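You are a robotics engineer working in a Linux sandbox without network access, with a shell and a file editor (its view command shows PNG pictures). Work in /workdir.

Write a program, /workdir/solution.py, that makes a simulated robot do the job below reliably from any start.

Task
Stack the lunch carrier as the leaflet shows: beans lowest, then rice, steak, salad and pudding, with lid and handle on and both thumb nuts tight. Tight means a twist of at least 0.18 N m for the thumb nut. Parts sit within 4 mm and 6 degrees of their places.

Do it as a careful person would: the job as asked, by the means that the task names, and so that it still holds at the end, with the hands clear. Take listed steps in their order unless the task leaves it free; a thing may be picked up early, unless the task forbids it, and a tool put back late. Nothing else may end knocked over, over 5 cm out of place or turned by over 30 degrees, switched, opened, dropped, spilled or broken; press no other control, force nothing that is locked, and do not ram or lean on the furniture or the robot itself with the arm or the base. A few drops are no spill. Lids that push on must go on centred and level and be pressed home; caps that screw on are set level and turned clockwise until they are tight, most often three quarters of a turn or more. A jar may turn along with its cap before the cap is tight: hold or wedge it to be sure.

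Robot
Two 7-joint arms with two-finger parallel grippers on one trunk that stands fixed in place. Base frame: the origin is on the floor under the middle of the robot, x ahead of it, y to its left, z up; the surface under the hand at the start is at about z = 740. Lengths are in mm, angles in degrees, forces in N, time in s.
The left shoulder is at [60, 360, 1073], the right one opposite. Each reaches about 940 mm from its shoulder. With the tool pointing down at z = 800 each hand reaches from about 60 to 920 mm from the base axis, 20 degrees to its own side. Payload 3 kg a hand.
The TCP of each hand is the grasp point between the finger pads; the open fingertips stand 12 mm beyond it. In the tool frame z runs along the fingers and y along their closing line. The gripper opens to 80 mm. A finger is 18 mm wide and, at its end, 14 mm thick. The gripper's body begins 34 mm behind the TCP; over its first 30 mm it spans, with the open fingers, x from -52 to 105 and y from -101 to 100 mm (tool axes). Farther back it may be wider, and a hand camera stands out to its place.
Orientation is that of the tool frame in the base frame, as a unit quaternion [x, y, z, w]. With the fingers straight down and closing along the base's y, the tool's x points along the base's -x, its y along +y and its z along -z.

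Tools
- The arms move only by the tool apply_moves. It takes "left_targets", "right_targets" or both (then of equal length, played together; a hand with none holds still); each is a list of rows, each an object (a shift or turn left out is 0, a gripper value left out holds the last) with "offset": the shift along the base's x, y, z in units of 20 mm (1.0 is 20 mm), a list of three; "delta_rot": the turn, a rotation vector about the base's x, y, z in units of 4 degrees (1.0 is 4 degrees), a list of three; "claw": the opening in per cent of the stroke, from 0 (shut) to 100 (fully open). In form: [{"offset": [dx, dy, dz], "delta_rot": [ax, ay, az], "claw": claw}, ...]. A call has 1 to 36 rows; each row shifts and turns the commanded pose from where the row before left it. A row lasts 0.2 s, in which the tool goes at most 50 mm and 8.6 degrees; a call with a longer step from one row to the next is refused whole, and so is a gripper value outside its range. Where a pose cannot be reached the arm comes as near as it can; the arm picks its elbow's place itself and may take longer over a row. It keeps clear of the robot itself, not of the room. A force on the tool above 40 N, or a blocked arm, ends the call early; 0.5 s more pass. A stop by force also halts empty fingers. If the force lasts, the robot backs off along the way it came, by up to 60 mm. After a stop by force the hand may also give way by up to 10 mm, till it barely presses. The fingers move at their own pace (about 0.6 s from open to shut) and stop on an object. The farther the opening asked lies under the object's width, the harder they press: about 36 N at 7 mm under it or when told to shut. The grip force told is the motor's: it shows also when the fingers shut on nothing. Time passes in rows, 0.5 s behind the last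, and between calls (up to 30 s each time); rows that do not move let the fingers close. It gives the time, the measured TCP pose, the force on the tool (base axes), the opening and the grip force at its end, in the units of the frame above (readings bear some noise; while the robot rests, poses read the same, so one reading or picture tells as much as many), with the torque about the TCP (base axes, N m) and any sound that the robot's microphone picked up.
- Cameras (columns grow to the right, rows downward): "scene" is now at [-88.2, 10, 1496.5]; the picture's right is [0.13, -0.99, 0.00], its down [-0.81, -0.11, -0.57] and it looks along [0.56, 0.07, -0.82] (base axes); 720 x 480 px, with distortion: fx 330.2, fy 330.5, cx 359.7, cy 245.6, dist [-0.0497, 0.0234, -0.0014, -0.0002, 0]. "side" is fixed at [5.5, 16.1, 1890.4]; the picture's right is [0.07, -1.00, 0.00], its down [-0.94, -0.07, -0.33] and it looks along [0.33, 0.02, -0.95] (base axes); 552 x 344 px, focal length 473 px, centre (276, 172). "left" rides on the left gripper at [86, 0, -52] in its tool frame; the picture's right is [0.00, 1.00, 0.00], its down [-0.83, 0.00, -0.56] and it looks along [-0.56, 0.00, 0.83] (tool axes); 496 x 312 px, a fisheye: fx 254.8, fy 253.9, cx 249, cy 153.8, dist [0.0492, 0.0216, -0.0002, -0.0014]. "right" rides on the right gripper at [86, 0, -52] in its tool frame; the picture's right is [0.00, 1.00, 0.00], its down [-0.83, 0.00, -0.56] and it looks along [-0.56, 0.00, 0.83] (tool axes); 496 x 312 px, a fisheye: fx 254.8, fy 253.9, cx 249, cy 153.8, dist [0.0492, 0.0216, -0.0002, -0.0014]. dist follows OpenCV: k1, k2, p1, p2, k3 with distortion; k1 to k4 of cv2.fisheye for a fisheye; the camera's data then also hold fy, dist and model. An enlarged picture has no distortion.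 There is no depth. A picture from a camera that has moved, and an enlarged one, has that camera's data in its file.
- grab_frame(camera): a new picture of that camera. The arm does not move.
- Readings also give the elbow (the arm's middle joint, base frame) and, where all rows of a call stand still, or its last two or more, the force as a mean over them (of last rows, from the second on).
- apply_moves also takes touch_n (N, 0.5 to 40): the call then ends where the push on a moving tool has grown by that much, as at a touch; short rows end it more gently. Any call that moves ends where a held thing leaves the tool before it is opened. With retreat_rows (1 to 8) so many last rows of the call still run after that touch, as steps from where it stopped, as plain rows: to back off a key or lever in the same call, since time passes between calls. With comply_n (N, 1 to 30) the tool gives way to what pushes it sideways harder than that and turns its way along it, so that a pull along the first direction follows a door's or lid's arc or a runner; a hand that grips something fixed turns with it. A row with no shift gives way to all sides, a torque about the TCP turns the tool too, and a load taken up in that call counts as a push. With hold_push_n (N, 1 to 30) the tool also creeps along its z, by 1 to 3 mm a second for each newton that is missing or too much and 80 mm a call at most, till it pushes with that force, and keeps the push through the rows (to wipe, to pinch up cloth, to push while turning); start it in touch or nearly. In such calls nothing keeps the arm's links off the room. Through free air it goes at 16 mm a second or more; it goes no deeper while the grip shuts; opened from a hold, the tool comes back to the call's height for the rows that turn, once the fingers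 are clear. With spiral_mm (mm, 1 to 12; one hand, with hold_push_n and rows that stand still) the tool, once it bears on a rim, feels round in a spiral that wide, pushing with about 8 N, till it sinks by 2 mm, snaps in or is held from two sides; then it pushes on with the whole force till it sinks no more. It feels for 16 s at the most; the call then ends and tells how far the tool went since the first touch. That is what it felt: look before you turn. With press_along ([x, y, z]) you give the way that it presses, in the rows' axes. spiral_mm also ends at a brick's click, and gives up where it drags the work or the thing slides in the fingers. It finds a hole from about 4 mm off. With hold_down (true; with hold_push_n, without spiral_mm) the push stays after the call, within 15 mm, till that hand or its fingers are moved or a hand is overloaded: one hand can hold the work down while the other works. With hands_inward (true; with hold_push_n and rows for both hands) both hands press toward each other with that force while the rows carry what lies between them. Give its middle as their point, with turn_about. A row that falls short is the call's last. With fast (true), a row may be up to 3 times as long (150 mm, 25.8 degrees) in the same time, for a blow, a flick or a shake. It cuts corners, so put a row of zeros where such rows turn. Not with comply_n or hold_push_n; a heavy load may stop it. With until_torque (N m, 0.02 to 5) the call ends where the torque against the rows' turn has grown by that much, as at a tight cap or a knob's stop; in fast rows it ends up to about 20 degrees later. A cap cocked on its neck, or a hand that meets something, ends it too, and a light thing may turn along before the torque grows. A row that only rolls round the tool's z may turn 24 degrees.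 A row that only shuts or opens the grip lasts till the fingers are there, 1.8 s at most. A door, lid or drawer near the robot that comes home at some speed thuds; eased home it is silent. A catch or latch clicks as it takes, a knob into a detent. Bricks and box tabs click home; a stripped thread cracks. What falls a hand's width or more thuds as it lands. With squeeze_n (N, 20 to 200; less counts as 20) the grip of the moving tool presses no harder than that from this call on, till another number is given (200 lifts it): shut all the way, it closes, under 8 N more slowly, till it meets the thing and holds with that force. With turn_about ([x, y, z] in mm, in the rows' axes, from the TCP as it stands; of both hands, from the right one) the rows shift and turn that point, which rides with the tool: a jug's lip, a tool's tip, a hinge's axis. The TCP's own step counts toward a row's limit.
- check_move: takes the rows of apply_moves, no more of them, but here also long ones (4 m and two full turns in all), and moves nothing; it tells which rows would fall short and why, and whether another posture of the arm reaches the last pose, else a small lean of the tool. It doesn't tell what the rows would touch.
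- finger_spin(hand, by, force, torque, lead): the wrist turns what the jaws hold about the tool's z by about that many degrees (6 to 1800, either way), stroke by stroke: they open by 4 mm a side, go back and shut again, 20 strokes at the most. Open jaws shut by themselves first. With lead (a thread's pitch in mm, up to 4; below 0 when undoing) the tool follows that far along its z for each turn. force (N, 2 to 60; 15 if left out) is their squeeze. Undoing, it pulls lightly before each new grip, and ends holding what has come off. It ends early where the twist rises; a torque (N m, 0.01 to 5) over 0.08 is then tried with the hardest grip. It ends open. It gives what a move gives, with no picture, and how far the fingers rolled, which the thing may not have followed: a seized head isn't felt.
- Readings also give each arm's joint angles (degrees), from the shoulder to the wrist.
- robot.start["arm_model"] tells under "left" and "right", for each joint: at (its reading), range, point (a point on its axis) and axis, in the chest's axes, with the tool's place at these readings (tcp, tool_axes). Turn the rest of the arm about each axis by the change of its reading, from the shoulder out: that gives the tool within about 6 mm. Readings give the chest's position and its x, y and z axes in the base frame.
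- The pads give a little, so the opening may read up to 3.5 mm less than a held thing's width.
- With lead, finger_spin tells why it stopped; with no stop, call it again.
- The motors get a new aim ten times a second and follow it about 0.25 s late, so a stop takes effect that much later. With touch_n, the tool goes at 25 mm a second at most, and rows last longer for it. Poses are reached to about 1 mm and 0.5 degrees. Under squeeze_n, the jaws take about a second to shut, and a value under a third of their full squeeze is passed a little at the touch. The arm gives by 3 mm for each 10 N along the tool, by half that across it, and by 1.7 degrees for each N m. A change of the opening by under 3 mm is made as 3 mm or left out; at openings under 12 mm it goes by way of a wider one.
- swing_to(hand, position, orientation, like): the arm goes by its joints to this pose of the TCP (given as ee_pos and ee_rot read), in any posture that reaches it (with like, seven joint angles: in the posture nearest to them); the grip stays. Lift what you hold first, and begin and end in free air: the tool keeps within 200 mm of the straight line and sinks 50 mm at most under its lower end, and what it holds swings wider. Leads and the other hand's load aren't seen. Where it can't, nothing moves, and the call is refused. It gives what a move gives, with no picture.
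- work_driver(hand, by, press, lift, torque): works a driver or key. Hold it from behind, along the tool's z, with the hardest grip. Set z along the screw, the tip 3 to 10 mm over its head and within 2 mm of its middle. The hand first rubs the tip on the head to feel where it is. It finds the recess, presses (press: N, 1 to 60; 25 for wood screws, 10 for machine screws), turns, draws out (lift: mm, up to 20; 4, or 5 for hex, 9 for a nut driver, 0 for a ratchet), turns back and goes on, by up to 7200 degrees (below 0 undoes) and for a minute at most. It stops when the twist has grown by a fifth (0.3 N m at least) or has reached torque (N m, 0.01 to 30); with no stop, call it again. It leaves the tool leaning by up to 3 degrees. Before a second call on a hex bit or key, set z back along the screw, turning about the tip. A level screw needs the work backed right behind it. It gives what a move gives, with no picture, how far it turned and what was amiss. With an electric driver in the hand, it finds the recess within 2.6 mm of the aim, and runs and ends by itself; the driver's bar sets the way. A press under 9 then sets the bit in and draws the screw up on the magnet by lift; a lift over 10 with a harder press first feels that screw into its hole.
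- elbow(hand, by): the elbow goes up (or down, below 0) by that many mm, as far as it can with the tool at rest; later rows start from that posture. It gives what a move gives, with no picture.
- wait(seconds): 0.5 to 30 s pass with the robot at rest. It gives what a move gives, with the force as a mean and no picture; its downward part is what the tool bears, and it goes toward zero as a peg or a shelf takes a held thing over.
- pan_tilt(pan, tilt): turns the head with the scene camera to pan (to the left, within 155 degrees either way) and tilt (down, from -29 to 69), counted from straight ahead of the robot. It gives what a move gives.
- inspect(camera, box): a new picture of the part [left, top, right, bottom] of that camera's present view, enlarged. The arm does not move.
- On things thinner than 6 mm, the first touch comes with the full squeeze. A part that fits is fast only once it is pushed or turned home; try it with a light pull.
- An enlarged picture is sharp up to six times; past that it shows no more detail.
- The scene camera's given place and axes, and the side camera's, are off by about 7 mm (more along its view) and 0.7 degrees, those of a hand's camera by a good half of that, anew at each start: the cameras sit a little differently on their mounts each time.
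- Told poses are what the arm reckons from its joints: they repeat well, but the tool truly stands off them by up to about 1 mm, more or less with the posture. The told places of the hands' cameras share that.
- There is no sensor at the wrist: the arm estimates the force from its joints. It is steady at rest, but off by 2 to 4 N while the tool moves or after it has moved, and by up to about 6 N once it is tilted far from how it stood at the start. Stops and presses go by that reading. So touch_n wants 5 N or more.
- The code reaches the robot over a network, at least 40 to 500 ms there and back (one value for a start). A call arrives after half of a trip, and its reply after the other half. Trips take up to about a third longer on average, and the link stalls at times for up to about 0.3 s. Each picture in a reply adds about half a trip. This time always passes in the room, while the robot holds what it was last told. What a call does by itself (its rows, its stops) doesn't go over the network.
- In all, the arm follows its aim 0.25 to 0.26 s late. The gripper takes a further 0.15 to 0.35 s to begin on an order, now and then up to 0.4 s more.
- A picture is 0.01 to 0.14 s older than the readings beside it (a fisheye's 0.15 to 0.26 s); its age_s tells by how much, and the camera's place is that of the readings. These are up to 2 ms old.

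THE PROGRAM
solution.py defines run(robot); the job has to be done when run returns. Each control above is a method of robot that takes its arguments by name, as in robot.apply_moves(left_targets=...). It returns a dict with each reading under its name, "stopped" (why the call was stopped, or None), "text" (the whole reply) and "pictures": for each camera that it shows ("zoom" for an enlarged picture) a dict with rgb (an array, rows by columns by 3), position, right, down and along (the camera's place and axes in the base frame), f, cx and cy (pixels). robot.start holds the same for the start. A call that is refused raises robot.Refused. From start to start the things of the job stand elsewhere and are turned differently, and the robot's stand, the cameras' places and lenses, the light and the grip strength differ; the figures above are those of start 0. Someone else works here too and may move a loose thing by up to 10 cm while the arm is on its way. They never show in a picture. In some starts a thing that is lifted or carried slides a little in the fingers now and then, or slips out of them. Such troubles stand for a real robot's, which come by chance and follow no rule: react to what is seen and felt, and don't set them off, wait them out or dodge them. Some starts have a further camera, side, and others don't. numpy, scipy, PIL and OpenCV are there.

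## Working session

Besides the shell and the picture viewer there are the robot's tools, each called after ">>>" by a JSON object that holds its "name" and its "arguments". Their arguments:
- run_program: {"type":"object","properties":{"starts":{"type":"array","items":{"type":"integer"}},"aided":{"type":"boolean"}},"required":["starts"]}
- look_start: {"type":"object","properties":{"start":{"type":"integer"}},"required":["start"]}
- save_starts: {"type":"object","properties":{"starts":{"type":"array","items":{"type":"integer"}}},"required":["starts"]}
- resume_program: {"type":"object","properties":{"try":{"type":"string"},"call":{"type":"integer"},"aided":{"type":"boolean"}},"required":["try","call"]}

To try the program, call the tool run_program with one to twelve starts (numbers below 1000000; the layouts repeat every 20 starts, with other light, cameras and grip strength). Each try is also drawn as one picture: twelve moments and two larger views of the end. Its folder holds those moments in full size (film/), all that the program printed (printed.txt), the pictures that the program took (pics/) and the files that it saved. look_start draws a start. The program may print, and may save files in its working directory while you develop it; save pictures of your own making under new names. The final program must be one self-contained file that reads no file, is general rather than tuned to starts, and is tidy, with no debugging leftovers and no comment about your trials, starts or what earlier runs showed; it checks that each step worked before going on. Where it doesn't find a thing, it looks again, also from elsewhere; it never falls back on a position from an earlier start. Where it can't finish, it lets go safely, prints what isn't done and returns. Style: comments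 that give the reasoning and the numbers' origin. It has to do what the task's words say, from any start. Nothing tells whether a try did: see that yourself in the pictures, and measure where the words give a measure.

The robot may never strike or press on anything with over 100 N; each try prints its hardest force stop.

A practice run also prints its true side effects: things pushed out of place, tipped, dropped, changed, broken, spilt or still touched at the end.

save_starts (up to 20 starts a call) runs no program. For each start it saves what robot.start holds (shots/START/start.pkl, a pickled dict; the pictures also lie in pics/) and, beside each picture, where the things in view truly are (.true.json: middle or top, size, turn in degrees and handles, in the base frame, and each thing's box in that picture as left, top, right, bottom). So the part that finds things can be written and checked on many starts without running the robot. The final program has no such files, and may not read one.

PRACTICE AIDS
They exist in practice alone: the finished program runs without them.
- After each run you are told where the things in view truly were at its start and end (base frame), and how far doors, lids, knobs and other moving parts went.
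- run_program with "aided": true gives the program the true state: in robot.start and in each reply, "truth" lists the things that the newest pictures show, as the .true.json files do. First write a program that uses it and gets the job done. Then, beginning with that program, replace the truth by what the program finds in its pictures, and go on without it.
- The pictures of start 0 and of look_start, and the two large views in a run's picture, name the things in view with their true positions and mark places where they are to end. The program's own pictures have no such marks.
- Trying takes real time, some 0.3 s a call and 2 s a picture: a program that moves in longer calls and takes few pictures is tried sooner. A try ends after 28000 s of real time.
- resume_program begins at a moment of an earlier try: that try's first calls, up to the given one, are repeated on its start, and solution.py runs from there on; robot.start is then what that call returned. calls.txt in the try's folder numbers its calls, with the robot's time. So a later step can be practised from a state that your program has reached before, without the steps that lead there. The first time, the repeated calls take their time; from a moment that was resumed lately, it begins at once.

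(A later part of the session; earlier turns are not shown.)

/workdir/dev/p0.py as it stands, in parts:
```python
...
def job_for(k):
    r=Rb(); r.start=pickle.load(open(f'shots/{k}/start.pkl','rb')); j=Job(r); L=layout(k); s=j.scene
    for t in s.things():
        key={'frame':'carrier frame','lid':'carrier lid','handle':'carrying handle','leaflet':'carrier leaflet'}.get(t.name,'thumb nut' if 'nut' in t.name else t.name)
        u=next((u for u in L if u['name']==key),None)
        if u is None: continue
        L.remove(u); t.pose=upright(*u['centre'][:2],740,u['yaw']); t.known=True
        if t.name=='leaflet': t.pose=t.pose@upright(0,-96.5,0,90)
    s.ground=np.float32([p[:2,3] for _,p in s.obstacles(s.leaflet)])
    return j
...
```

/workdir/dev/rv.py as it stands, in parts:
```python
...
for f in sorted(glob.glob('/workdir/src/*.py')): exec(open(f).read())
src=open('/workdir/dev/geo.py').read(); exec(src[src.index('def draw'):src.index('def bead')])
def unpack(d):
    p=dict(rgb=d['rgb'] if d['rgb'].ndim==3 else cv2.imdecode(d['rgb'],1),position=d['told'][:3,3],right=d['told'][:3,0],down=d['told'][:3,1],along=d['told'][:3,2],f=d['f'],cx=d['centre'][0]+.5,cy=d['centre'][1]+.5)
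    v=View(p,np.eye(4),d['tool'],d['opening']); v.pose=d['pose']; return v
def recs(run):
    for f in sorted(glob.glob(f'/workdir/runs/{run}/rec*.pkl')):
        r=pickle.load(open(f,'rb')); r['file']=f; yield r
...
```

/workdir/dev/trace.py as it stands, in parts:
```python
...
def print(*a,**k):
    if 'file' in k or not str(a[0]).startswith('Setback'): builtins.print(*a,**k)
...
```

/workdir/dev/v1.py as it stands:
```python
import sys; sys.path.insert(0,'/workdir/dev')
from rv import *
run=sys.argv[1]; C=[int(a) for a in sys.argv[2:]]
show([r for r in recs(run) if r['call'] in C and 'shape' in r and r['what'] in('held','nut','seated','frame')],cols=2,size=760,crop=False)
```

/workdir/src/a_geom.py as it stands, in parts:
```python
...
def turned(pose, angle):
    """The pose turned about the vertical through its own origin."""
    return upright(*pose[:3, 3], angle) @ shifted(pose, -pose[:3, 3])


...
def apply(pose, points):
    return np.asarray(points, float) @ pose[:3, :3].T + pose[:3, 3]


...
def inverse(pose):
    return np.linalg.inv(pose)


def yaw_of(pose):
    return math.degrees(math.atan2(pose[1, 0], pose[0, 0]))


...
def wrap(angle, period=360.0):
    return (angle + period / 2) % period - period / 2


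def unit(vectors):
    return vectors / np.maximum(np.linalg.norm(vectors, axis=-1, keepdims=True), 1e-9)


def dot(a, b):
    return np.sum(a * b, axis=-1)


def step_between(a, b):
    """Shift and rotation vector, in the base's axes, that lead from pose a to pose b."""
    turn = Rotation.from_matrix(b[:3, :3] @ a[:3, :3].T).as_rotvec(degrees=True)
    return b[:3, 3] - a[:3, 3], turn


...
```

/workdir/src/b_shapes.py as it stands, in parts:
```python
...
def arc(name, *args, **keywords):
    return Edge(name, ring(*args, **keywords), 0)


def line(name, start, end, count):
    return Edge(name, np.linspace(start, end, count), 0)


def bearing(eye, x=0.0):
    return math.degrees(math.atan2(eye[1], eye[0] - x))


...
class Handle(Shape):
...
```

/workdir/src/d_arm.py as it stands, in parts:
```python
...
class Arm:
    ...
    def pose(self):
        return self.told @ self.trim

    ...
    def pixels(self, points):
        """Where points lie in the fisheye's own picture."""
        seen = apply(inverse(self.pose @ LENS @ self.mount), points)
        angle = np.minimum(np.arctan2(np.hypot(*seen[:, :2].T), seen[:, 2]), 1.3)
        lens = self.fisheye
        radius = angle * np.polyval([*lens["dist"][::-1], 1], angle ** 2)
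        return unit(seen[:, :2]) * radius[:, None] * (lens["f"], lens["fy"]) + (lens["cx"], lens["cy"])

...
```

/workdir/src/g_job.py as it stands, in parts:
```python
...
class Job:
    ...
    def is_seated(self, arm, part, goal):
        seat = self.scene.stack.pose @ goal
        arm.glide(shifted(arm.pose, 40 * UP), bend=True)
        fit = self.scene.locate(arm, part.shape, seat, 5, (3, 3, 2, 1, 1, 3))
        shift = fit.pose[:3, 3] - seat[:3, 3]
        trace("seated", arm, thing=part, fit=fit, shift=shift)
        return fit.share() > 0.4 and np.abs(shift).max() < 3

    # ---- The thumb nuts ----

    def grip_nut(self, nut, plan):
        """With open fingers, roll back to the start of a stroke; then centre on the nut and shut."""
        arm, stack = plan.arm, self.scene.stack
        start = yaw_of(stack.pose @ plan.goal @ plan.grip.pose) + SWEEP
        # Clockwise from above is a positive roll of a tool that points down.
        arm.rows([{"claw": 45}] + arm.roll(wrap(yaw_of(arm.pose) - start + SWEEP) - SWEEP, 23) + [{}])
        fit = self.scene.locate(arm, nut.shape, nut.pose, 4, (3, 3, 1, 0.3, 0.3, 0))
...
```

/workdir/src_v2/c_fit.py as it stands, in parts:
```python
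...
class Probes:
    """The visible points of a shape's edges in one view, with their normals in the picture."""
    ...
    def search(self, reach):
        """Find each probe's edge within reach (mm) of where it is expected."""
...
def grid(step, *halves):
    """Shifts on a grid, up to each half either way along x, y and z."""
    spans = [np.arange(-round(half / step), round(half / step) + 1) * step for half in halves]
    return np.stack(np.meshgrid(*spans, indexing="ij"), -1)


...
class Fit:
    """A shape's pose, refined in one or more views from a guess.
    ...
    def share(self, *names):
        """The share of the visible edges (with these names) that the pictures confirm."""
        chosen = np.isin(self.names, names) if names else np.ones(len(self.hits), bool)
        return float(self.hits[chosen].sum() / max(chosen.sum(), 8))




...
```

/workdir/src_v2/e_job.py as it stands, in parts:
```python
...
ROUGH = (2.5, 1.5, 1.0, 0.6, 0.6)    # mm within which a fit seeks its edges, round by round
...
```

View /workdir/pics/m.png

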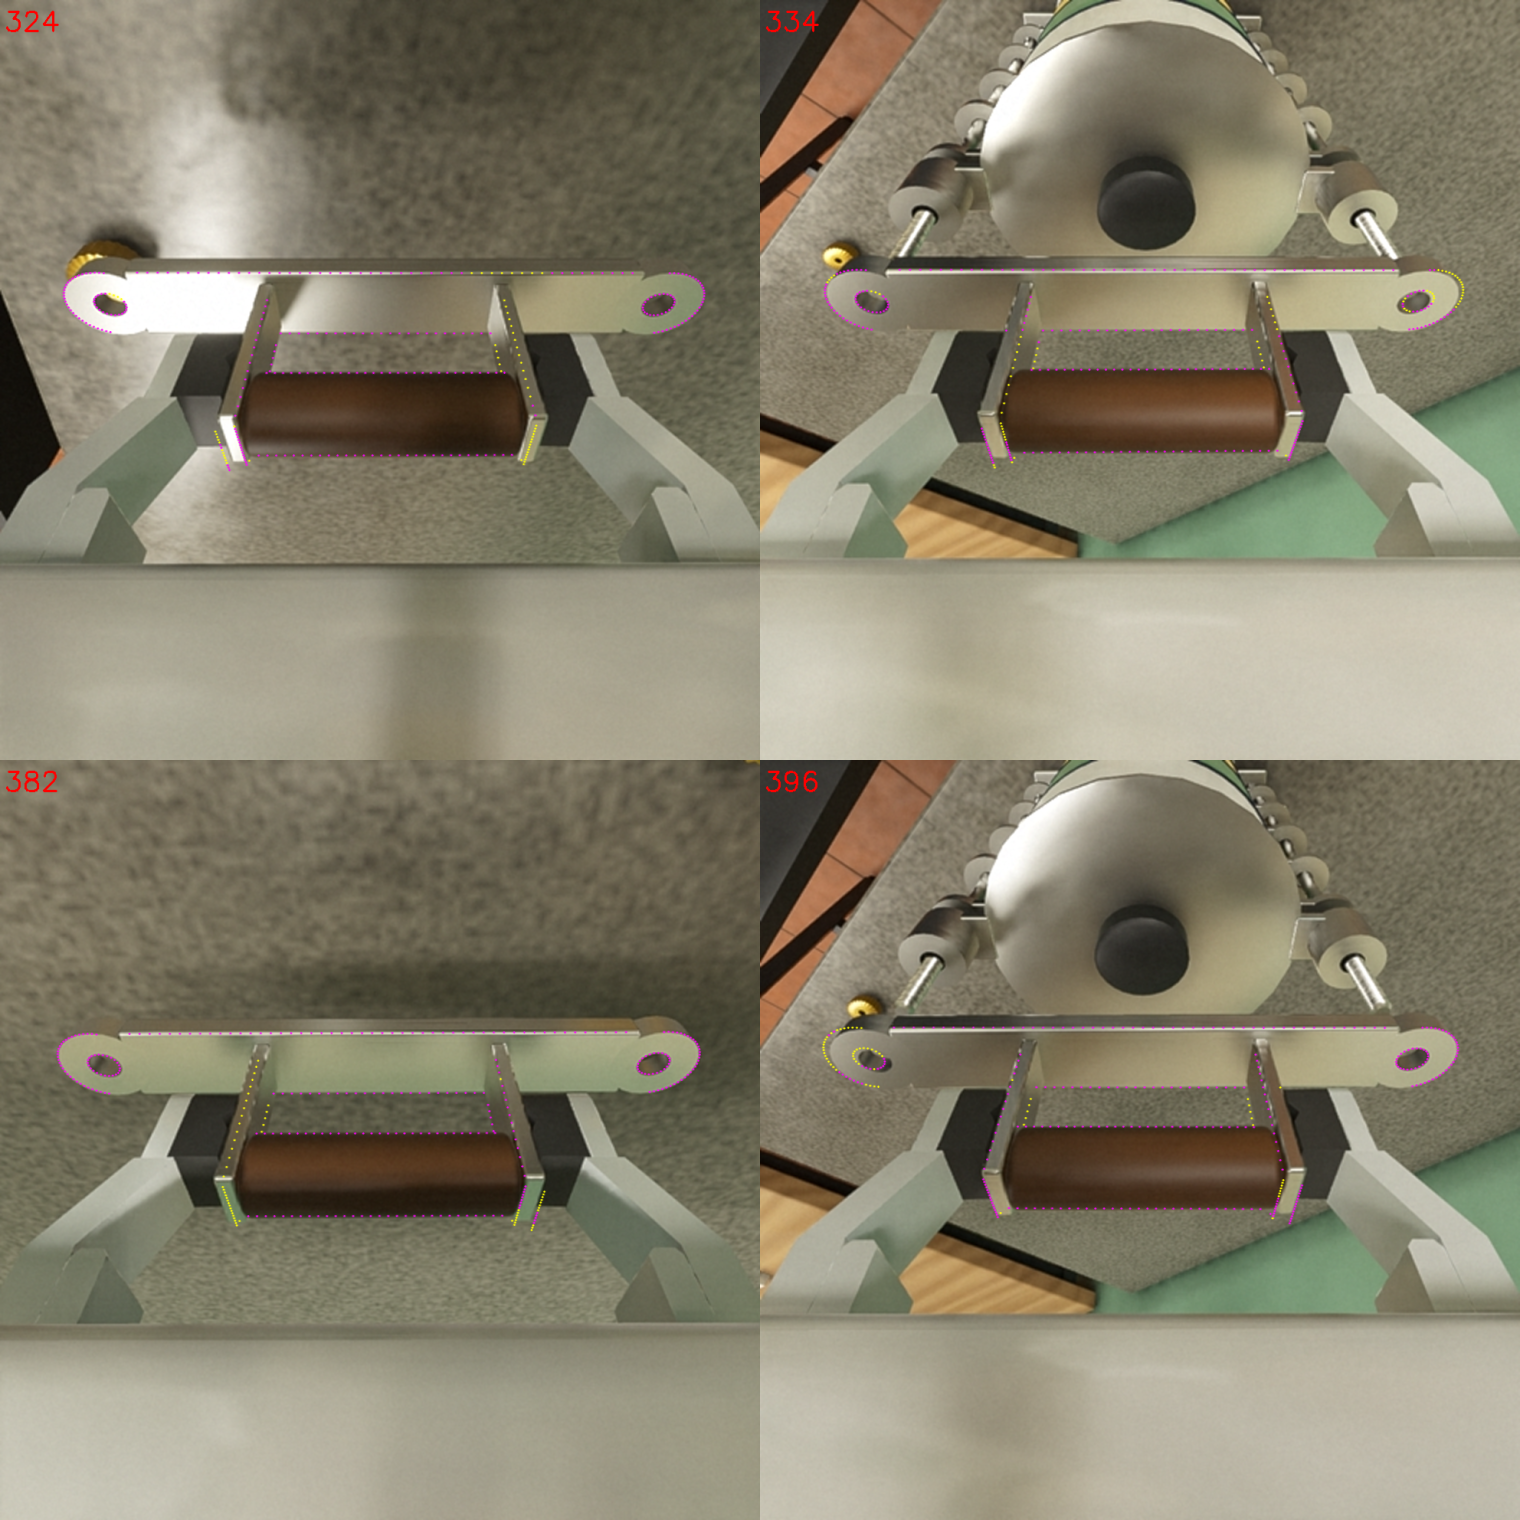

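```bash
cd /workdir; cat > dev/h4.py <<'E'
import sys; sys.path.insert(0,'/workdir/dev')
from rv import *
class H2(Handle):
    def edges(self,eye): return [e for e in super().edges(eye) if e.name!='post']
def keyof(name): return {'frame':'carrier frame','lid':'carrier lid','handle':'carrying handle'}.get(name,'thumb nut' if 'nut' in name else name)
def err(r,pose):
    T=[t for t in r['truth'] if t['name']==keyof(r['name'])]
    t=min(T,key=lambda t:np.linalg.norm(np.array(t['centre'])-pose[:3,3]))
    return np.r_[apply(pose,(0,0,t['size'][2]/2))-t['centre'],wrap(yaw_of(pose)-t['yaw'],180)].round(1)
for run in ['022_start5','022_start14','022_start15','017_start10']:
    prev=None
    for r in recs(run):
        if r.get('name')!='handle' or r['what']!='held' or 'before' not in r: continue
        v=unpack(r['views'][0]); g=v.tool@inverse(Handle.grips[0].pose)
        b=r['before']; 
        if dot(b[:3,0],inverse(Handle.grips[0].pose)[:3,0])<0: g=turned(g,180)
        o=f"{run[-7:]} {r['call']}"
        for sh,guess in((Handle(),v.tool@b),(H2(),v.tool@b),(H2(),g)):
            f=Fit(sh,[v],guess,(3,.7,3,1.2,2,3),ROUGH,pivot=v.tool)
            o+=f" | {f.share():.2f} {f.share('hole'):.2f} {err(r,f.pose)}"
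        h=inverse(v.tool)@f.pose
        print(o,np.concatenate(step_between(np.eye(4),h@inverse(inverse(v.tool)@g))).round(1))
E
python3 dev/h4.py
```

```text
_start5 324 | 0.82 0.92 [ 0.4  0.9 -1.1 -0.6] | 0.94 0.92 [-0.1  1.  -1.  -0.2] | 0.94 0.92 [-0.1  1.  -1.  -0.2] [-0.2 -0.  -0.8 -0.   0.7  0. ]
_start5 332 | 0.74 0.67 [ 0.5  2.2 -0.7 -1.3] | 0.96 0.96 [ 0.2  1.2 -1.  -0.5] | 0.94 0.96 [-0.2  0.9 -0.9 -0.2] [-0.2 -0.  -0.8  0.   0.7  0.1]
_start5 334 | 0.79 0.71 [ 0.4  2.7 -0.1 -0.6] | 0.95 0.96 [ 0.6  1.8 -0.6 -0.6] | 0.96 0.96 [-0.3  0.9 -0.6  0.3] [-0.2 -0.  -0.8  0.   0.6  0. ]
_start5 336 | 0.75 0.62 [ 0.2  2.9  0.3 -1.6] | 0.88 0.94 [ 0.5  2.2 -0.1 -1. ] | 0.85 0.98 [-0.5  1.1 -0.2  0.1] [-0.3 -0.  -0.9  0.2  0.6  0.1]
_start5 339 | 0.76 0.65 [ 0.8  2.2  0.  -0.9] | 0.92 0.88 [ 1.3  1.5 -0.5 -1.2] | 0.97 0.94 [ 0.2  0.2 -0.6  0.1] [-0.2 -0.1 -0.9  0.1  0.8  0. ]
_start5 342 | 0.73 0.54 [ 0.1  2.5 -0.1 -1.5] | 0.87 0.92 [ 0.4  1.8 -0.5 -1. ] | 0.89 0.94 [-0.7  0.6 -0.5  0.2] [-0.3 -0.1 -1.   0.2  0.5 -0. ]
_start5 345 | 0.79 0.62 [ 0.5  2.8  0.1 -0.5] | 0.91 0.88 [ 0.9  2.1 -0.5 -1.1] | 0.97 0.94 [-0.2  0.8 -0.5  0.2] [-0.2 -0.1 -0.9  0.2  0.8  0.1]
_start5 348 | 0.74 0.54 [ 0.4  2.  -0.1 -1.9] | 0.87 0.90 [ 0.8  1.3 -0.6 -1.2] | 0.84 0.94 [-0.3  0.1 -0.6 -0.1] [-0.3 -0.  -0.9  0.2  0.6  0. ]
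_start5 382 | 0.83 1.00 [ 0.1 -0.2 -0.4  0.7] | 1.00 1.00 [ 0.1  0.5 -0.3  0.2] | 1.00 1.00 [ 0.1  0.8 -0.3  0. ] [-0.  -0.1 -0.9  0.1  0.8  0.3]
_start5 390 | 0.82 0.71 [-1.7  0.2 -0.1  0.6] | 0.97 0.96 [-0.3  0.2 -0.6  0.6] | 0.99 0.96 [ 0.2  0.7 -0.7  0.1] [ 0.9 -0.1 -0.9  0.4 -0.8  0.2]
_start5 393 | 0.82 0.69 [-1.8 -0.4 -0.2  1. ] | 0.87 0.96 [-0.9 -0.9 -0.7  1.4] | 0.84 0.94 [ 0.  -0.1 -0.8  0.5] [ 1.1 -0.1 -0.8  0.5 -1.3  0. ]
_start5 396 | 0.82 0.69 [-2.2 -0.1 -0.4  0.4] | 0.94 0.83 [-1.4 -0.6 -1.   0.9] | 0.95 0.94 [-0.8 -0.1 -1.   0.3] [ 1.  -0.1 -0.9  1.  -0.8 -0.3]
_start5 398 | 0.84 0.65 [-1.7 -0.1 -0.6  1. ] | 0.85 0.92 [-0.9 -0.4 -1.1  1.3] | 0.85 0.96 [ 0.5  0.7 -1.1  0.1] [ 1.1 -0.  -0.9 -0.1 -1.2  0.4]
_start5 401 | 0.82 0.69 [-1.8 -0.6 -0.2  0.9] | 0.94 0.83 [-1.  -1.1 -0.7  1.4] | 0.95 0.94 [-0.2 -0.4 -0.8  0.6] [ 1.1 -0.1 -0.9  0.8 -1.  -0.2]
_start5 403 | 0.83 0.69 [-1.4 -0.1  0.1  1.1] | 0.86 0.96 [-0.7 -0.5 -0.3  1.2] | 0.85 0.94 [ 0.4  0.4 -0.3  0.2] [ 0.9 -0.1 -0.9  0.2 -1.   0.1]
_start5 434 | 0.79 0.92 [-0.   1.  -0.5  0.3] | 0.84 0.92 [ 0.7  1.1 -0.3 -0.1] | 0.84 0.92 [ 0.3  1.3 -0.3  0.2] [ 0.1  0.1 -1.1  0.4  0.6 -0.2]
_start5 442 | 0.83 0.69 [-2.   0.3  0.3  0.5] | 0.96 0.94 [-0.4  0.4 -0.4  0.3] | 0.96 0.94 [-0.4  0.4 -0.4  0.3] [ 1.5 -0.  -0.9  0.3 -1.4 -0.3]
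_start5 445 | 0.85 0.73 [-2.1  0.2  0.2  0.9] | 0.95 0.83 [-1.3 -0.1 -0.3  1.2] | 0.91 0.94 [-0.4  0.4 -0.5  0.4] [ 1.3 -0.  -0.9  0.1 -1.2 -0.2]
_start5 448 | 0.83 0.67 [-2.4  0.2  0.4  0.3] | 0.90 0.88 [-1.6 -0.3 -0.2  0.8] | 0.94 0.96 [-1.   0.1 -0.3  0.2] [ 1.1 -0.  -0.9  0.6 -0.7 -0.5]
_start5 451 | 0.82 0.69 [-1.5 -0.4 -0.4  0.7] | 0.92 1.00 [-0.6 -0.9 -0.9  1.1] | 0.91 0.96 [-0.1 -0.5 -1.   0.6] [ 1.  -0.  -0.9  0.8 -0.8 -0.7]
_start5 454 | 0.83 0.69 [-1.7  0.   0.4  0.5] | 0.88 0.88 [-0.9 -0.6 -0.2  1.1] | 0.90 0.96 [-0.8 -0.5 -0.3  1. ] [ 0.9 -0.1 -0.9  1.4 -0.3 -1. ]
_start5 456 | 0.85 0.75 [-1.9 -0.1 -0.7  0.4] | 0.88 1.00 [-1.  -0.6 -1.3  0.9] | 0.83 0.94 [-0.2  0.  -1.3  0.2] [ 1.  -0.  -0.9  0.3 -0.8 -0.4]
start14 358 | 0.73 1.00 [ 0.9  0.2 -0.6  0.3] | 0.91 1.00 [ 0.3 -0.4 -0.6 -0.2] | 0.91 1.00 [ 0.4 -0.4 -0.6 -0.2] [ 0.2  0.1 -1.1 -0.1  0.6 -0.1]
start14 366 | 0.87 1.00 [-0.   1.2 -0.   0.7] | 0.97 1.00 [-0.   0.5 -0.1  0.3] | 0.95 1.00 [-0.   0.5 -0.1  0.2] [ 0.5  0.  -1.   0.6 -0.1 -0.4]
start14 368 | 0.68 0.71 [ 1.4  1.1 -0.1  0.5] | 0.88 0.96 [ 0.7  0.5 -0.7  0.7] | 0.86 0.96 [ 0.6  0.6 -0.7  0.7] [ 0.4 -0.1 -1.   1.2  0.2 -0.9]
start14 370 | 0.69 0.73 [ 0.6  2.1 -0.3  0.3] | 0.77 0.85 [-0.1  1.8 -1.   0.6] | 0.80 0.92 [-0.1  1.2 -1.   0.2] [ 0.8 -0.1 -1.   0.9 -0.5 -0.6]
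start15 346 | 0.74 1.00 [ 0.5  0.2  0.4 -0.3] | 0.83 1.00 [-0.3  0.3  0.5  0.2] | 0.83 1.00 [-0.3  0.3  0.5  0.2] [-0.7 -0.  -1.  -0.   0.8  0.1]
start15 384 | 0.80 1.00 [-0.4 -1.6 -0.8 -0.9] | 0.92 1.00 [-0.9 -0.5 -0.7 -0. ] | 0.39 0.52 [-7.6 -2.4  1.7 -1.1] [ 1.7  0.  -0.7  0.3  0.   0.8]
start15 391 | 0.79 1.00 [-0.5 -1.1 -0.3 -1.5] | 0.90 1.00 [-0.6 -0.8 -0.4 -1.2] | 0.30 0.48 [-8.6 -2.1  2.  -0.3] [ 0.9 -0.1 -0.9  0.8  0.9 -0.4]
start15 394 | 0.78 0.75 [-0.4 -1.5  0.4 -1. ] | 0.86 0.77 [-0.6 -1.5  0.3 -1. ] | 0.28 0.48 [-9.3 -3.2  1.6  1.2] [ 0.3  0.1  0.5  0.   0.4 -1.3]
start15 396 | 0.79 0.73 [-0.2 -1.3  0.1 -0.8] | 0.88 0.92 [-0.4 -1.2  0.  -0.7] | 0.30 0.50 [-9.2 -2.5  1.5  0.9] [ 0.7 -0.1  0.2  0.5  0.3 -0.8]
start10 274 | 0.83 1.00 [ 1.4 -1.2 -0.7  0.3] | 0.88 0.96 [ 0.8 -1.2 -0.6 -0.2] | 0.88 0.96 [ 0.8 -1.2 -0.6 -0.2] [-0.5 -0.1 -1.3  0.2  0.9  0.5]
start10 279 | 0.75 0.71 [ 2.8 -2.1  1.1 -0. ] | 0.87 0.94 [ 2.1 -1.   0.5  0.2] | 0.88 1.00 [ 1.6 -0.9  0.4 -0.2] [-0.3 -0.1 -1.4  0.1  0.5  0.4]
start10 282 | 0.79 0.69 [ 2.3 -2.8  0.  -0.1] | 0.87 0.69 [ 2.1 -2.2 -0.4  0.2] | 0.87 0.75 [ 0.9 -1.3 -0.8 -0.1] [-0.5 -0.1 -1.3  0.1  0.4  0.3]
start10 284 | 0.79 0.62 [ 2.  -2.6  1.4 -0.5] | 0.82 0.62 [ 2.  -2.5  1.3 -0.5] | 0.84 0.81 [ 0.7 -0.7  0.3 -0.3] [-0.5 -0.1 -1.3  0.1  0.4  0.3]
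```

```bash
cd /workdir; cat > dev/h5.py <<'E'
import sys; sys.path.insert(0,'/workdir/dev')
from rv import *
def keyof(name): return {'frame':'carrier frame','lid':'carrier lid','handle':'carrying handle'}.get(name,'thumb nut' if 'nut' in name else name)
def err(r,pose):
    T=[t for t in r['truth'] if t['name']==keyof(r['name'])]
    t=min(T,key=lambda t:np.linalg.norm(np.array(t['centre'])-pose[:3,3]))
    return apply(pose,(0,0,t['size'][2]/2))-t['centre']
for run in ['022_start14','022_start15','017_start10']:
    acc=collections.defaultdict(list)
    for r in recs(run):
        if 'name' not in r or r['what'] not in('held','located','nut') or r['share']<.6 or not r.get('truth'): continue
        v=r['views'][0]; e=v['tool'][:3,:3].T@err(r,r['pose'])
        k=r['name'].split()[-1]
        acc[k,r['what'],'near' if np.linalg.norm(v['tool'][:3,3]-r['pose'][:3,3])<100 else 'far'].append(e)
    for k,e in sorted(acc.items()): print(run,k,len(e),np.mean(e,0).round(1),np.std(e,0).round(1))
E
python3 dev/h5.py; python3 dev/v1.py 022_start14 399 404; grep -E "nut |stroke" runs/022_start14/trace.txt | sed -n '14,60p' | cut -c1-220
```

```text
022_start14 ('frame', 'held', 'far') 1 [-0.5  0.3  2.8] [0. 0. 0.]
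022_start14 ('frame', 'located', 'far') 2 [ 0.  -0.2  2. ] [0.  0.3 0.3]
022_start14 ('handle', 'held', 'near') 4 [ 0.7 -1.3  0.3] [0.5 0.5 0.2]
022_start14 ('handle', 'located', 'far') 1 [-0.4 -0.1  0.7] [0. 0. 0.]
022_start14 ('handle', 'located', 'near') 1 [-0.5  0.2  0.5] [0. 0. 0.]
022_start14 ('lid', 'held', 'near') 5 [-1.5  0.1  0.8] [0.2 0.3 0.4]
022_start14 ('lid', 'located', 'far') 1 [-1.  -1.   0.9] [0. 0. 0.]
022_start14 ('lid', 'located', 'near') 1 [-1.2 -0.6  0.7] [0. 0. 0.]
022_start14 ('nut', 'held', 'near') 18 [0.8 0.2 0.5] [0.9 0.3 0.7]
022_start14 ('nut', 'located', 'far') 3 [ 0.9  0.1 -0.5] [0.4 0.5 0.6]
022_start14 ('nut', 'located', 'near') 3 [ 1.5  0.2 -0.5] [0.4 0.4 0.4]
022_start14 ('nut', 'nut', 'near') 16 [ 1.7  0.1 -0.1] [0.6 0.3 0.5]
022_start14 ('pan', 'held', 'near') 23 [-0.5  0.1  0.7] [0.5 0.4 0.4]
022_start14 ('pan', 'located', 'far') 8 [-0.1 -0.1  0.9] [0.4 0.5 0.2]
022_start14 ('pan', 'located', 'near') 3 [-0.2 -0.5  0.6] [0.6 0.8 0.2]
022_start15 ('handle', 'held', 'near') 5 [-0.5  1.1  0.1] [0.4 0.3 0.5]
022_start15 ('handle', 'located', 'far') 2 [-0.1  0.1  0.2] [0.5 1.3 0.1]
022_start15 ('handle', 'located', 'near') 2 [-0.   0.2  0.4] [0.4 1.4 0.5]
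022_start15 ('lid', 'held', 'near') 4 [ 0.1 -0.   0.9] [0.1 0.5 0.4]
022_start15 ('lid', 'located', 'far') 1 [ 0.5 -1.   0.9] [0. 0. 0.]
022_start15 ('lid', 'located', 'near') 1 [ 0.3 -1.2  1. ] [0. 0. 0.]
022_start15 ('nut', 'held', 'near') 5 [ 0.3 -0.3 -0.1] [0.3 0.4 0.5]
022_start15 ('nut', 'located', 'far') 4 [ 0.9 -0.8 -0.3] [0.1 0.2 0.4]
022_start15 ('nut', 'located', 'near') 4 [ 0.5 -0.9  0. ] [0.2 0.3 0.3]
022_start15 ('nut', 'nut', 'near') 16 [ 0.8  0.4 -0.1] [0.6 0.3 0.4]
022_start15 ('pan', 'held', 'near') 21 [ 0.3 -0.2 -0.1] [0.4 0.6 0.5]
022_start15 ('pan', 'located', 'far') 11 [ 0.8 -0.2  0.7] [0.9 0.4 0.6]
022_start15 ('pan', 'located', 'near') 1 [ 0.7 -0.1  0.2] [0. 0. 0.]
017_start10 ('handle', 'held', 'near') 4 [ 1.9 -2.3 -0.5] [0.9 0.4 0.9]
017_start10 ('handle', 'located', 'far') 1 [-0.1 -1.6  0.3] [0. 0. 0.]
017_start10 ('handle', 'located', 'near') 1 [ 0.2 -2.1  0.2] [0. 0. 0.]
017_start10 ('lid', 'held', 'near') 4 [1.  0.2 0.6] [0.4 1.2 0.4]
017_start10 ('lid', 'located', 'far') 1 [ 0.4 -1.2  0.7] [0. 0. 0.]
017_start10 ('lid', 'located', 'near') 1 [ 0.4 -1.   0.8] [0. 0. 0.]
017_start10 ('nut', 'held', 'near') 10 [-1.  -0.6  0.6] [1.  0.4 0.3]
017_start10 ('nut', 'located', 'far') 2 [ 0.5 -0.1  0.1] [1.5 1.  0. ]
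017_start10 ('nut', 'located', 'near') 2 [ 1.1  0.2 -0.7] [1.4 0.7 0. ]
017_start10 ('pan', 'held', 'near') 21 [0.5 0.  0.6] [0.7 0.6 0.3]
017_start10 ('pan', 'located', 'far') 9 [ 0.4 -0.2  0.8] [0.8 0.5 0.1]
017_start10 ('pan', 'located', 'near') 1 [ 1.4 -0.6  0.3] [0. 0. 0.]
433 t704.9 located l first thumb nut share 0.95 hole 1.00 err [1.1, 1.5, 0.9]  tilt 0.1/0 
437 t712.0 held l first thumb nut share 0.97 hole 1.00 err [0.8, 1.4, 0.1]  tilt 0.3/0 slid [0.28, -0.05, -1.05, -0.08, 0.08, 0.0]
446 t725.6 held l first thumb nut share 1.00 hole 1.00 err [0.4, 0.7, -0.9]  tilt 0.4/0 slid [-1.25, 0.01, 0.87, 0.18, -0.36, 0.0]
449 t729.2 held l first thumb nut share 0.94 hole 1.00 err [0.4, 0.3, -1.1]  tilt 0.5/0 slid [0.05, 0.0, -0.03, -0.6, -0.18, 0.0]
451 t730.7 held l first thumb nut share 0.99 hole 1.00 err [0.7, 0.3, -1.1]  tilt 0.3/0 slid [-0.18, 0.03, 0.36, 0.63, -0.31, 0.0]
454 t734.6 nut l first thumb nut share 0.88 hole 1.00 err [-1.4, 1.1, 0.1]  tilt 0.3/0 | frame 95.0 tilt 0 handle 0 nuts [(164.0, 971.0)] 
457 t741.1 stroke l F [3.5, -0.7, -2.3] T -0.23 w 24.8 g 36.0 z 986.0 yaw 35 stroke 0.0 stopped 0.0
459 t743.8 nut l first thumb nut share 0.90 hole 0.93 err [-1.4, 0.7, 1.0]  tilt 0.4/0 | frame 97.0 tilt 0 handle 0 nuts [(50.0, 970.0)] 
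462 t750.4 stroke l F [5.3, 0.1, -0.4] T -0.26 w 26.4 g 35.6 z 985.5 yaw 35 stroke 1.0 stopped 0.0
464 t753.5 nut l first thumb nut share 0.96 hole 1.00 err [-1.7, 1.2, 0.5]  tilt 0.4/0 | frame 98.0 tilt 0 handle 0 nuts [(-71.0, 970.0)] 
467 t760.8 stroke l F [3.0, 0.3, -0.5] T -0.21 w 26.4 g 35.8 z 985.1 yaw 35 stroke 2.0 stopped 0.0
469 t763.4 nut l first thumb nut share 0.90 hole 1.00 err [-2.2, 1.2, 0.2]  tilt 0.4/0 | frame 99.0 tilt 0 handle 0 nuts [(168.0, 970.0)] 
472 t769.9 stroke l F [3.8, 1.4, -2.0] T -0.22 w 24.8 g 36.2 z 984.5 yaw 35 stroke 3.0 stopped 0.0
474 t772.6 nut l first thumb nut share 0.92 hole 1.00 err [-2.2, 0.8, 0.8]  tilt 0.4/0 | frame 101.0 tilt 0 handle 0 nuts [(46.0, 969.0)] 
477 t777.0 stroke l F [0.3, 0.2, -0.3] T -0.37 w 26.4 g 36.0 z 984.9 yaw 136 stroke 4.0 stopped 1.0
479 t778.7 nut l first thumb nut share 0.90 hole 0.93 err [-2.0, 0.5, 0.7]  tilt 0.3/0 | frame 101.0 tilt 0 handle 0 nuts [(27.0, 969.0)] 
482 t784.7 stroke l F [0.1, 0.8, -2.1] T -0.13 w 24.8 g 35.4 z 984.6 yaw 92 stroke 5.0 stopped 1.0
484 t786.6 nut l first thumb nut share 0.89 hole 0.87 err [-0.7, 0.0, -0.4]  tilt 0.2/0 | frame 101.0 tilt 0 handle 0 nuts [(-31.0, 969.0)] 
487 t794.4 stroke l F [0.3, 3.0, -0.4] T -0.25 w 26.4 g 35.9 z 983.1 yaw 35 stroke 6.0 stopped 0.0
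489 t797.2 nut l first thumb nut share 0.93 hole 1.00 err [-0.0, 0.1, -0.9]  tilt 0.2/0 | frame 102.0 tilt 0 handle 0 nuts [(-152.0, 969.0)] 
492 t803.7 stroke l F [1.5, -1.9, -2.2] T -0.1 w 24.8 g 35.6 z 982.7 yaw 35 stroke 7.0 stopped 0.0
494 t806.4 nut l first thumb nut share 0.89 hole 0.87 err [-1.1, 0.8, -0.2]  tilt 0.3/0 | frame 102.0 tilt 0 handle 0 nuts [(90.0, 969.0)] 
497 t812.9 stroke l F [7.2, -1.4, -2.0] T -0.34 w 26.4 g 36.2 z 983.2 yaw 35 stroke 8.0 stopped 0.0
499 t815.6 nut l first thumb nut share 0.83 hole 0.80 err [-1.4, 0.7, 0.1]  tilt 0.3/0 | frame 103.0 tilt 0 handle 0 nuts [(-32.0, 968.0)] 
502 t822.2 stroke l F [-0.2, 0.1, -2.6] T -0.19 w 26.4 g 36.0 z 983.1 yaw 35 stroke 9.0 stopped 0.0
504 t824.9 nut l first thumb nut share 0.90 hole 0.87 err [-1.6, 0.5, 0.2]  tilt 0.4/0 | frame 104.0 tilt 0 handle 0 nuts [(-152.0, 968.0)] 
507 t831.7 stroke l F [5.3, -0.1, -0.7] T -0.5 w 24.8 g 35.5 z 982.5 yaw 35 stroke 10.0 stopped 0.0
509 t834.4 nut l first thumb nut share 0.89 hole 0.90 err [-2.2, 0.9, -0.3]  tilt 0.3/0 | frame 106.0 tilt 0 handle 0 nuts [(86.0, 968.0)] 
512 t841.4 stroke l F [2.8, 0.5, -2.3] T -0.21 w 26.4 g 36.1 z 982.1 yaw 35 stroke 11.0 stopped 0.0
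514 t844.1 nut l first thumb nut share 0.81 hole 0.73 err [-1.2, 0.8, 0.3]  tilt 0.4/0 | frame 108.0 tilt 0 handle 0 nuts [(-37.0, 967.0)] 
517 t850.7 stroke l F [2.7, 0.6, -2.3] T -0.31 w 26.4 g 35.8 z 982.1 yaw 35 stroke 12.0 stopped 0.0
519 t853.4 nut l first thumb nut share 0.91 hole 0.90 err [-2.0, 1.2, 0.2]  tilt 0.4/0 | frame 109.0 tilt 0 handle 0 nuts [(-157.0, 967.0)] 
522 t857.4 stroke l F [-0.7, -2.0, -1.7] T -0.23 w 24.8 g 35.7 z 982.0 yaw 147 stroke 13.0 stopped 1.0
524 t858.9 nut l first thumb nut share 0.80 hole 0.77 err [-1.3, 1.1, -0.3]  tilt 0.2/0 | frame 109.0 tilt 0 handle 0 nuts [(-165.0, 967.0)] 
527 t865.5 stroke l F [2.4, -1.3, -2.1] T -0.27 w 24.8 g 36.4 z 981.3 yaw 35 stroke 14.0 stopped 0.0
529 t868.2 nut l first thumb nut share 0.82 hole 0.77 err [-1.4, 0.2, -0.7]  tilt 0.2/0 | frame 109.0 tilt 0 handle 0 nuts [(82.0, 967.0)] 
532 t874.8 stroke l F [3.5, -1.6, -1.9] T -0.19 w 26.4 g 36.0 z 981.1 yaw 35 stroke 15.0 stopped 0.0
535 t877.4 seated l first thumb nut share 0.40 hole 0.20 err [34.9, -1.6, -2.9]  tilt 0.7/0 shift [5.31, 3.01, -0.79]
535 t877.4 setback the first thumb nut is not in its place  
547 t889.1 plan l first thumb nut strain 0.35 lean 0 
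562 t929.6 located l first thumb nut share 0.90 hole 1.00 err [-0.3, 0.9, -0.1]  tilt 0.1/0 
564 t931.5 located l first thumb nut share 0.91 hole 1.00 err [0.2, 0.9, -0.1]  tilt 0.1/0 
568 t937.9 held l first thumb nut share 0.99 hole 1.00 err [0.0, 1.0, -0.9]  tilt 0.9/0 slid [0.08, -0.03, -1.16, 0.72, 0.02, -0.0]
575 t949.0 held l first thumb nut share 0.95 hole 1.00 err [0.3, -0.4, -1.5]  tilt 0.4/0 slid [-0.64, 0.07, 0.39, -0.03, -0.41, -0.0]
578 t952.6 held l first thumb nut share 0.99 hole 1.00 err [0.5, -0.0, -1.4]  tilt 5.3/6 slid [0.19, 0.06, -0.6, 0.18, 5.38, 0.0]
581 t955.2 held l first thumb nut share 0.99 hole 1.00 err [-0.1, 0.6, -0.2]  tilt 0.6/1 slid [1.28, -0.11, 1.15, -0.59, -0.14, 0.0]
584 t958.8 held l first thumb nut share 1.00 hole 1.00 err [-0.3, 0.2, -1.2]  tilt 0.6/0 slid [-0.54, 0.01, 0.33, -0.18, -0.11, 0.0]
```

View /workdir/pics/m.png

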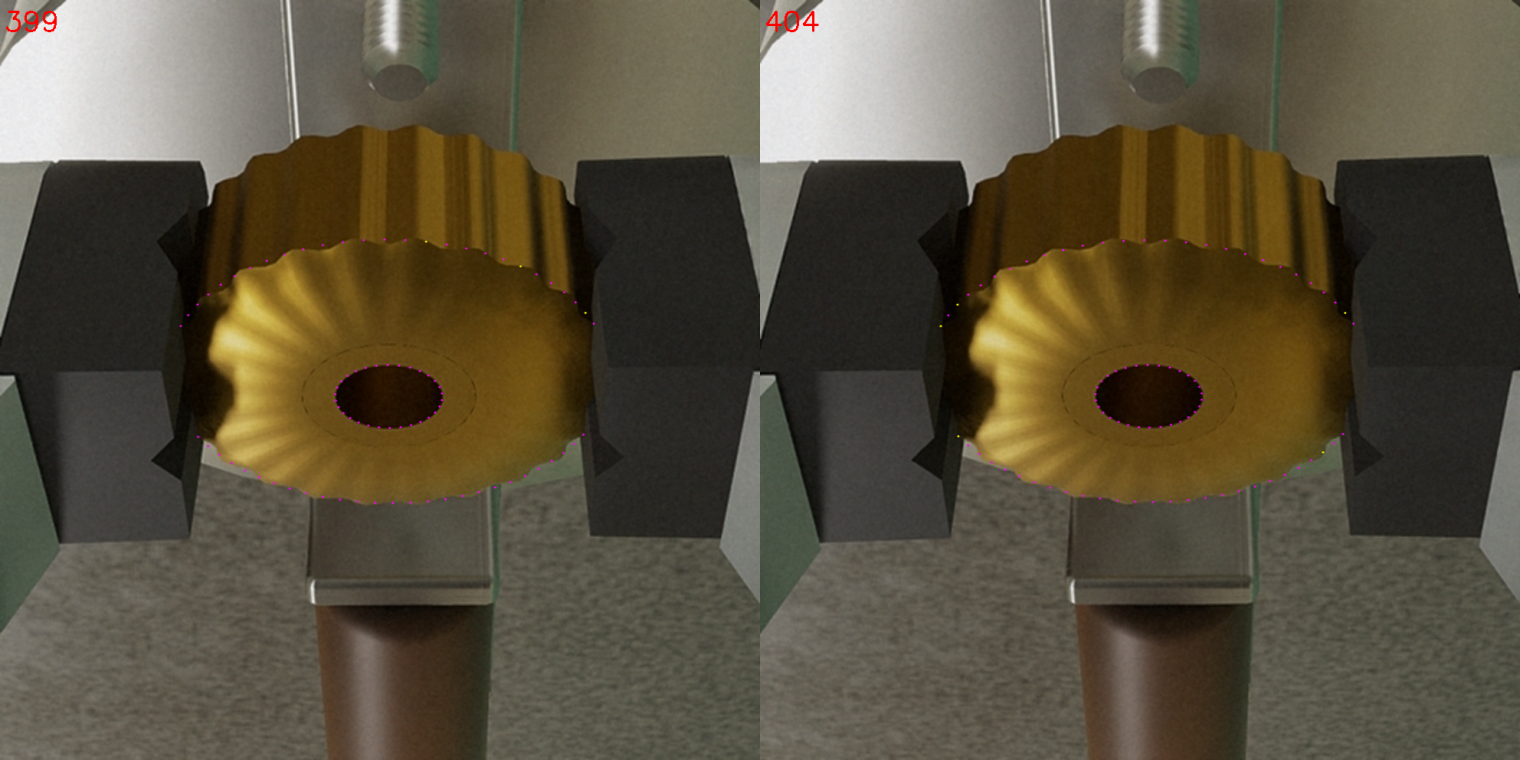

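```bash
cd /workdir; cat > dev/n1.py <<'E'
import sys; sys.path.insert(0,'/workdir/dev')
from rv import *
import matplotlib; matplotlib.use('Agg'); import matplotlib.pyplot as plt
class N2(Nut):
    def edges(self,eye): return [arc('knurl',0,13,13.5,count=720)]
fig,ax=plt.subplots(4,1,figsize=(12,8)); k=0
for run,calls in(('022_start14',(399,446,459,504)),):
    for r in recs(run):
        if r['call'] in calls and r['what'] in('held','nut'):
            v=unpack(r['views'][0]); p=Probes(N2(),v,r['pose']).search(1.0)
            a=np.degrees(np.arctan2(p.points[:,1],p.points[:,0]))
            # pixels per mm radially
            rad=unit(p.points*(1,1,0)); d=dot(v.pixels(apply(r['pose'],p.points+rad))-p.pixels,p.normal)
            ax[k].scatter(a,13.5+p.shift/d,c=p.weight,s=5); ax[k].set_ylim(12.5,14.5); ax[k].grid(); k+=1
plt.tight_layout(); plt.savefig('pics/m.png',dpi=80)
E
python3 dev/n1.py
```

```text
Traceback (most recent call last):
  File "/workdir/dev/n1.py", line 3, in <module>
    import matplotlib; matplotlib.use('Agg'); import matplotlib.pyplot as plt
    ^^^^^^^^^^^^^^^^^
ModuleNotFoundError: No module named 'matplotlib'
```

View /workdir/pics/m.png

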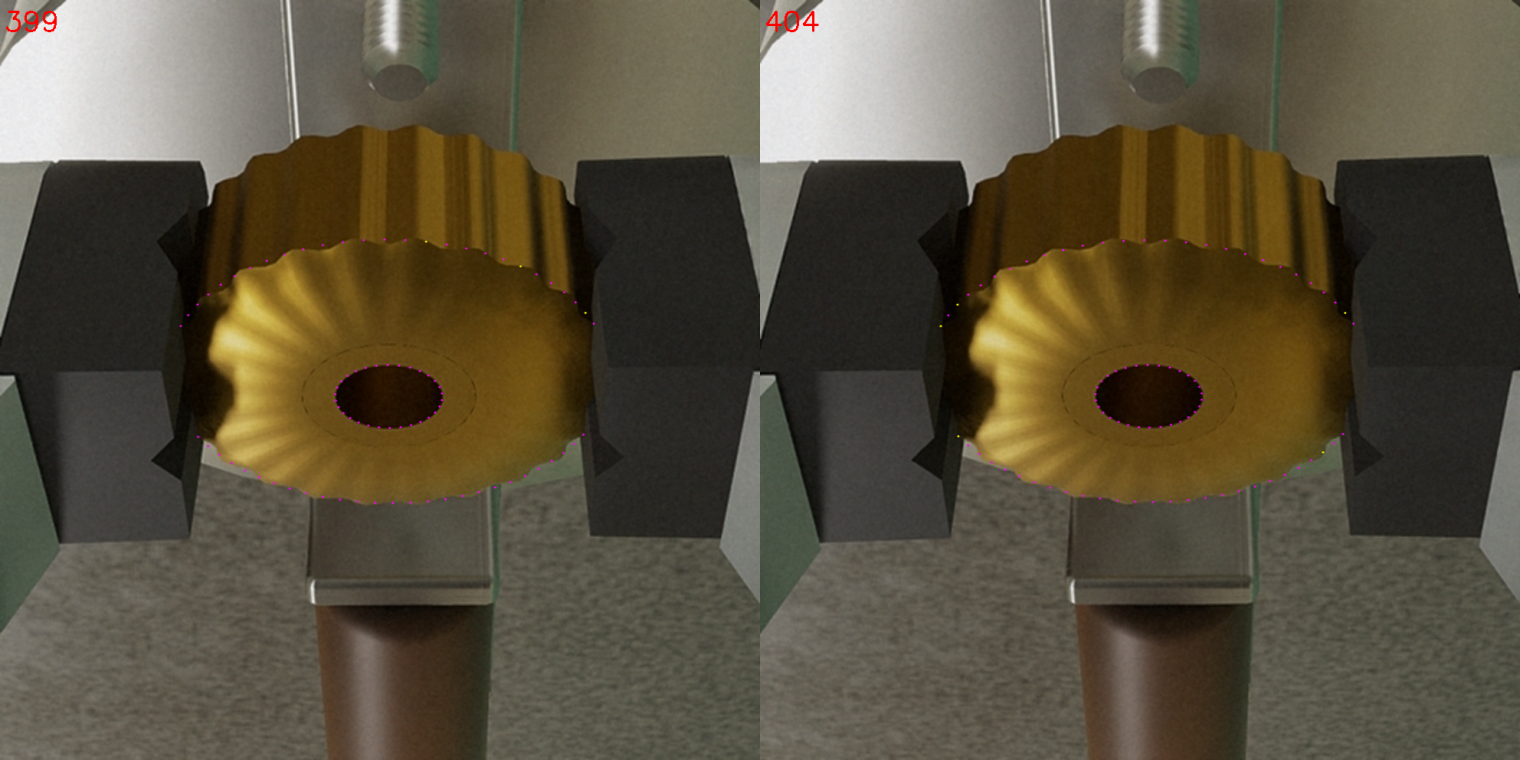

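```bash
cd /workdir; cat > dev/n1.py <<'E'
import sys; sys.path.insert(0,'/workdir/dev')
from rv import *
class N2(Nut):
    def edges(self,eye): return [arc('knurl',0,13,13.5,count=720)]
im=np.full((640,1080,3),255,np.uint8); k=0
for run,calls in(('022_start14',(399,446,459,504)),):
    for r in recs(run):
        if r['call'] in calls and r['what'] in('held','nut'):
            v=unpack(r['views'][0]); p=Probes(N2(),v,r['pose']).search(1.0)
            a=np.degrees(np.arctan2(p.points[:,1],p.points[:,0]))
            eye=apply(inverse(r['pose']),v.pose[:3,3]); a=wrap(a-bearing(eye))
            rad=unit(p.points*(1,1,0)); d=dot(v.pixels(apply(r['pose'],p.points+rad))-p.pixels,p.normal)
            for y in(-.5,0,.5): cv2.line(im,(0,int(160*k+80-80*y)),(1080,int(160*k+80-80*y)),(200,200,200))
            for x,y,w in zip(a,p.shift/d,p.weight):
                if w>0: cv2.circle(im,(int(3*x+540),int(160*k+80-80*y)),1,(0,0,int(255*(1-w))),-1)
            k+=1
cv2.imwrite('pics/m.png',im)
E
python3 dev/n1.py
```

```text
(no output)
```

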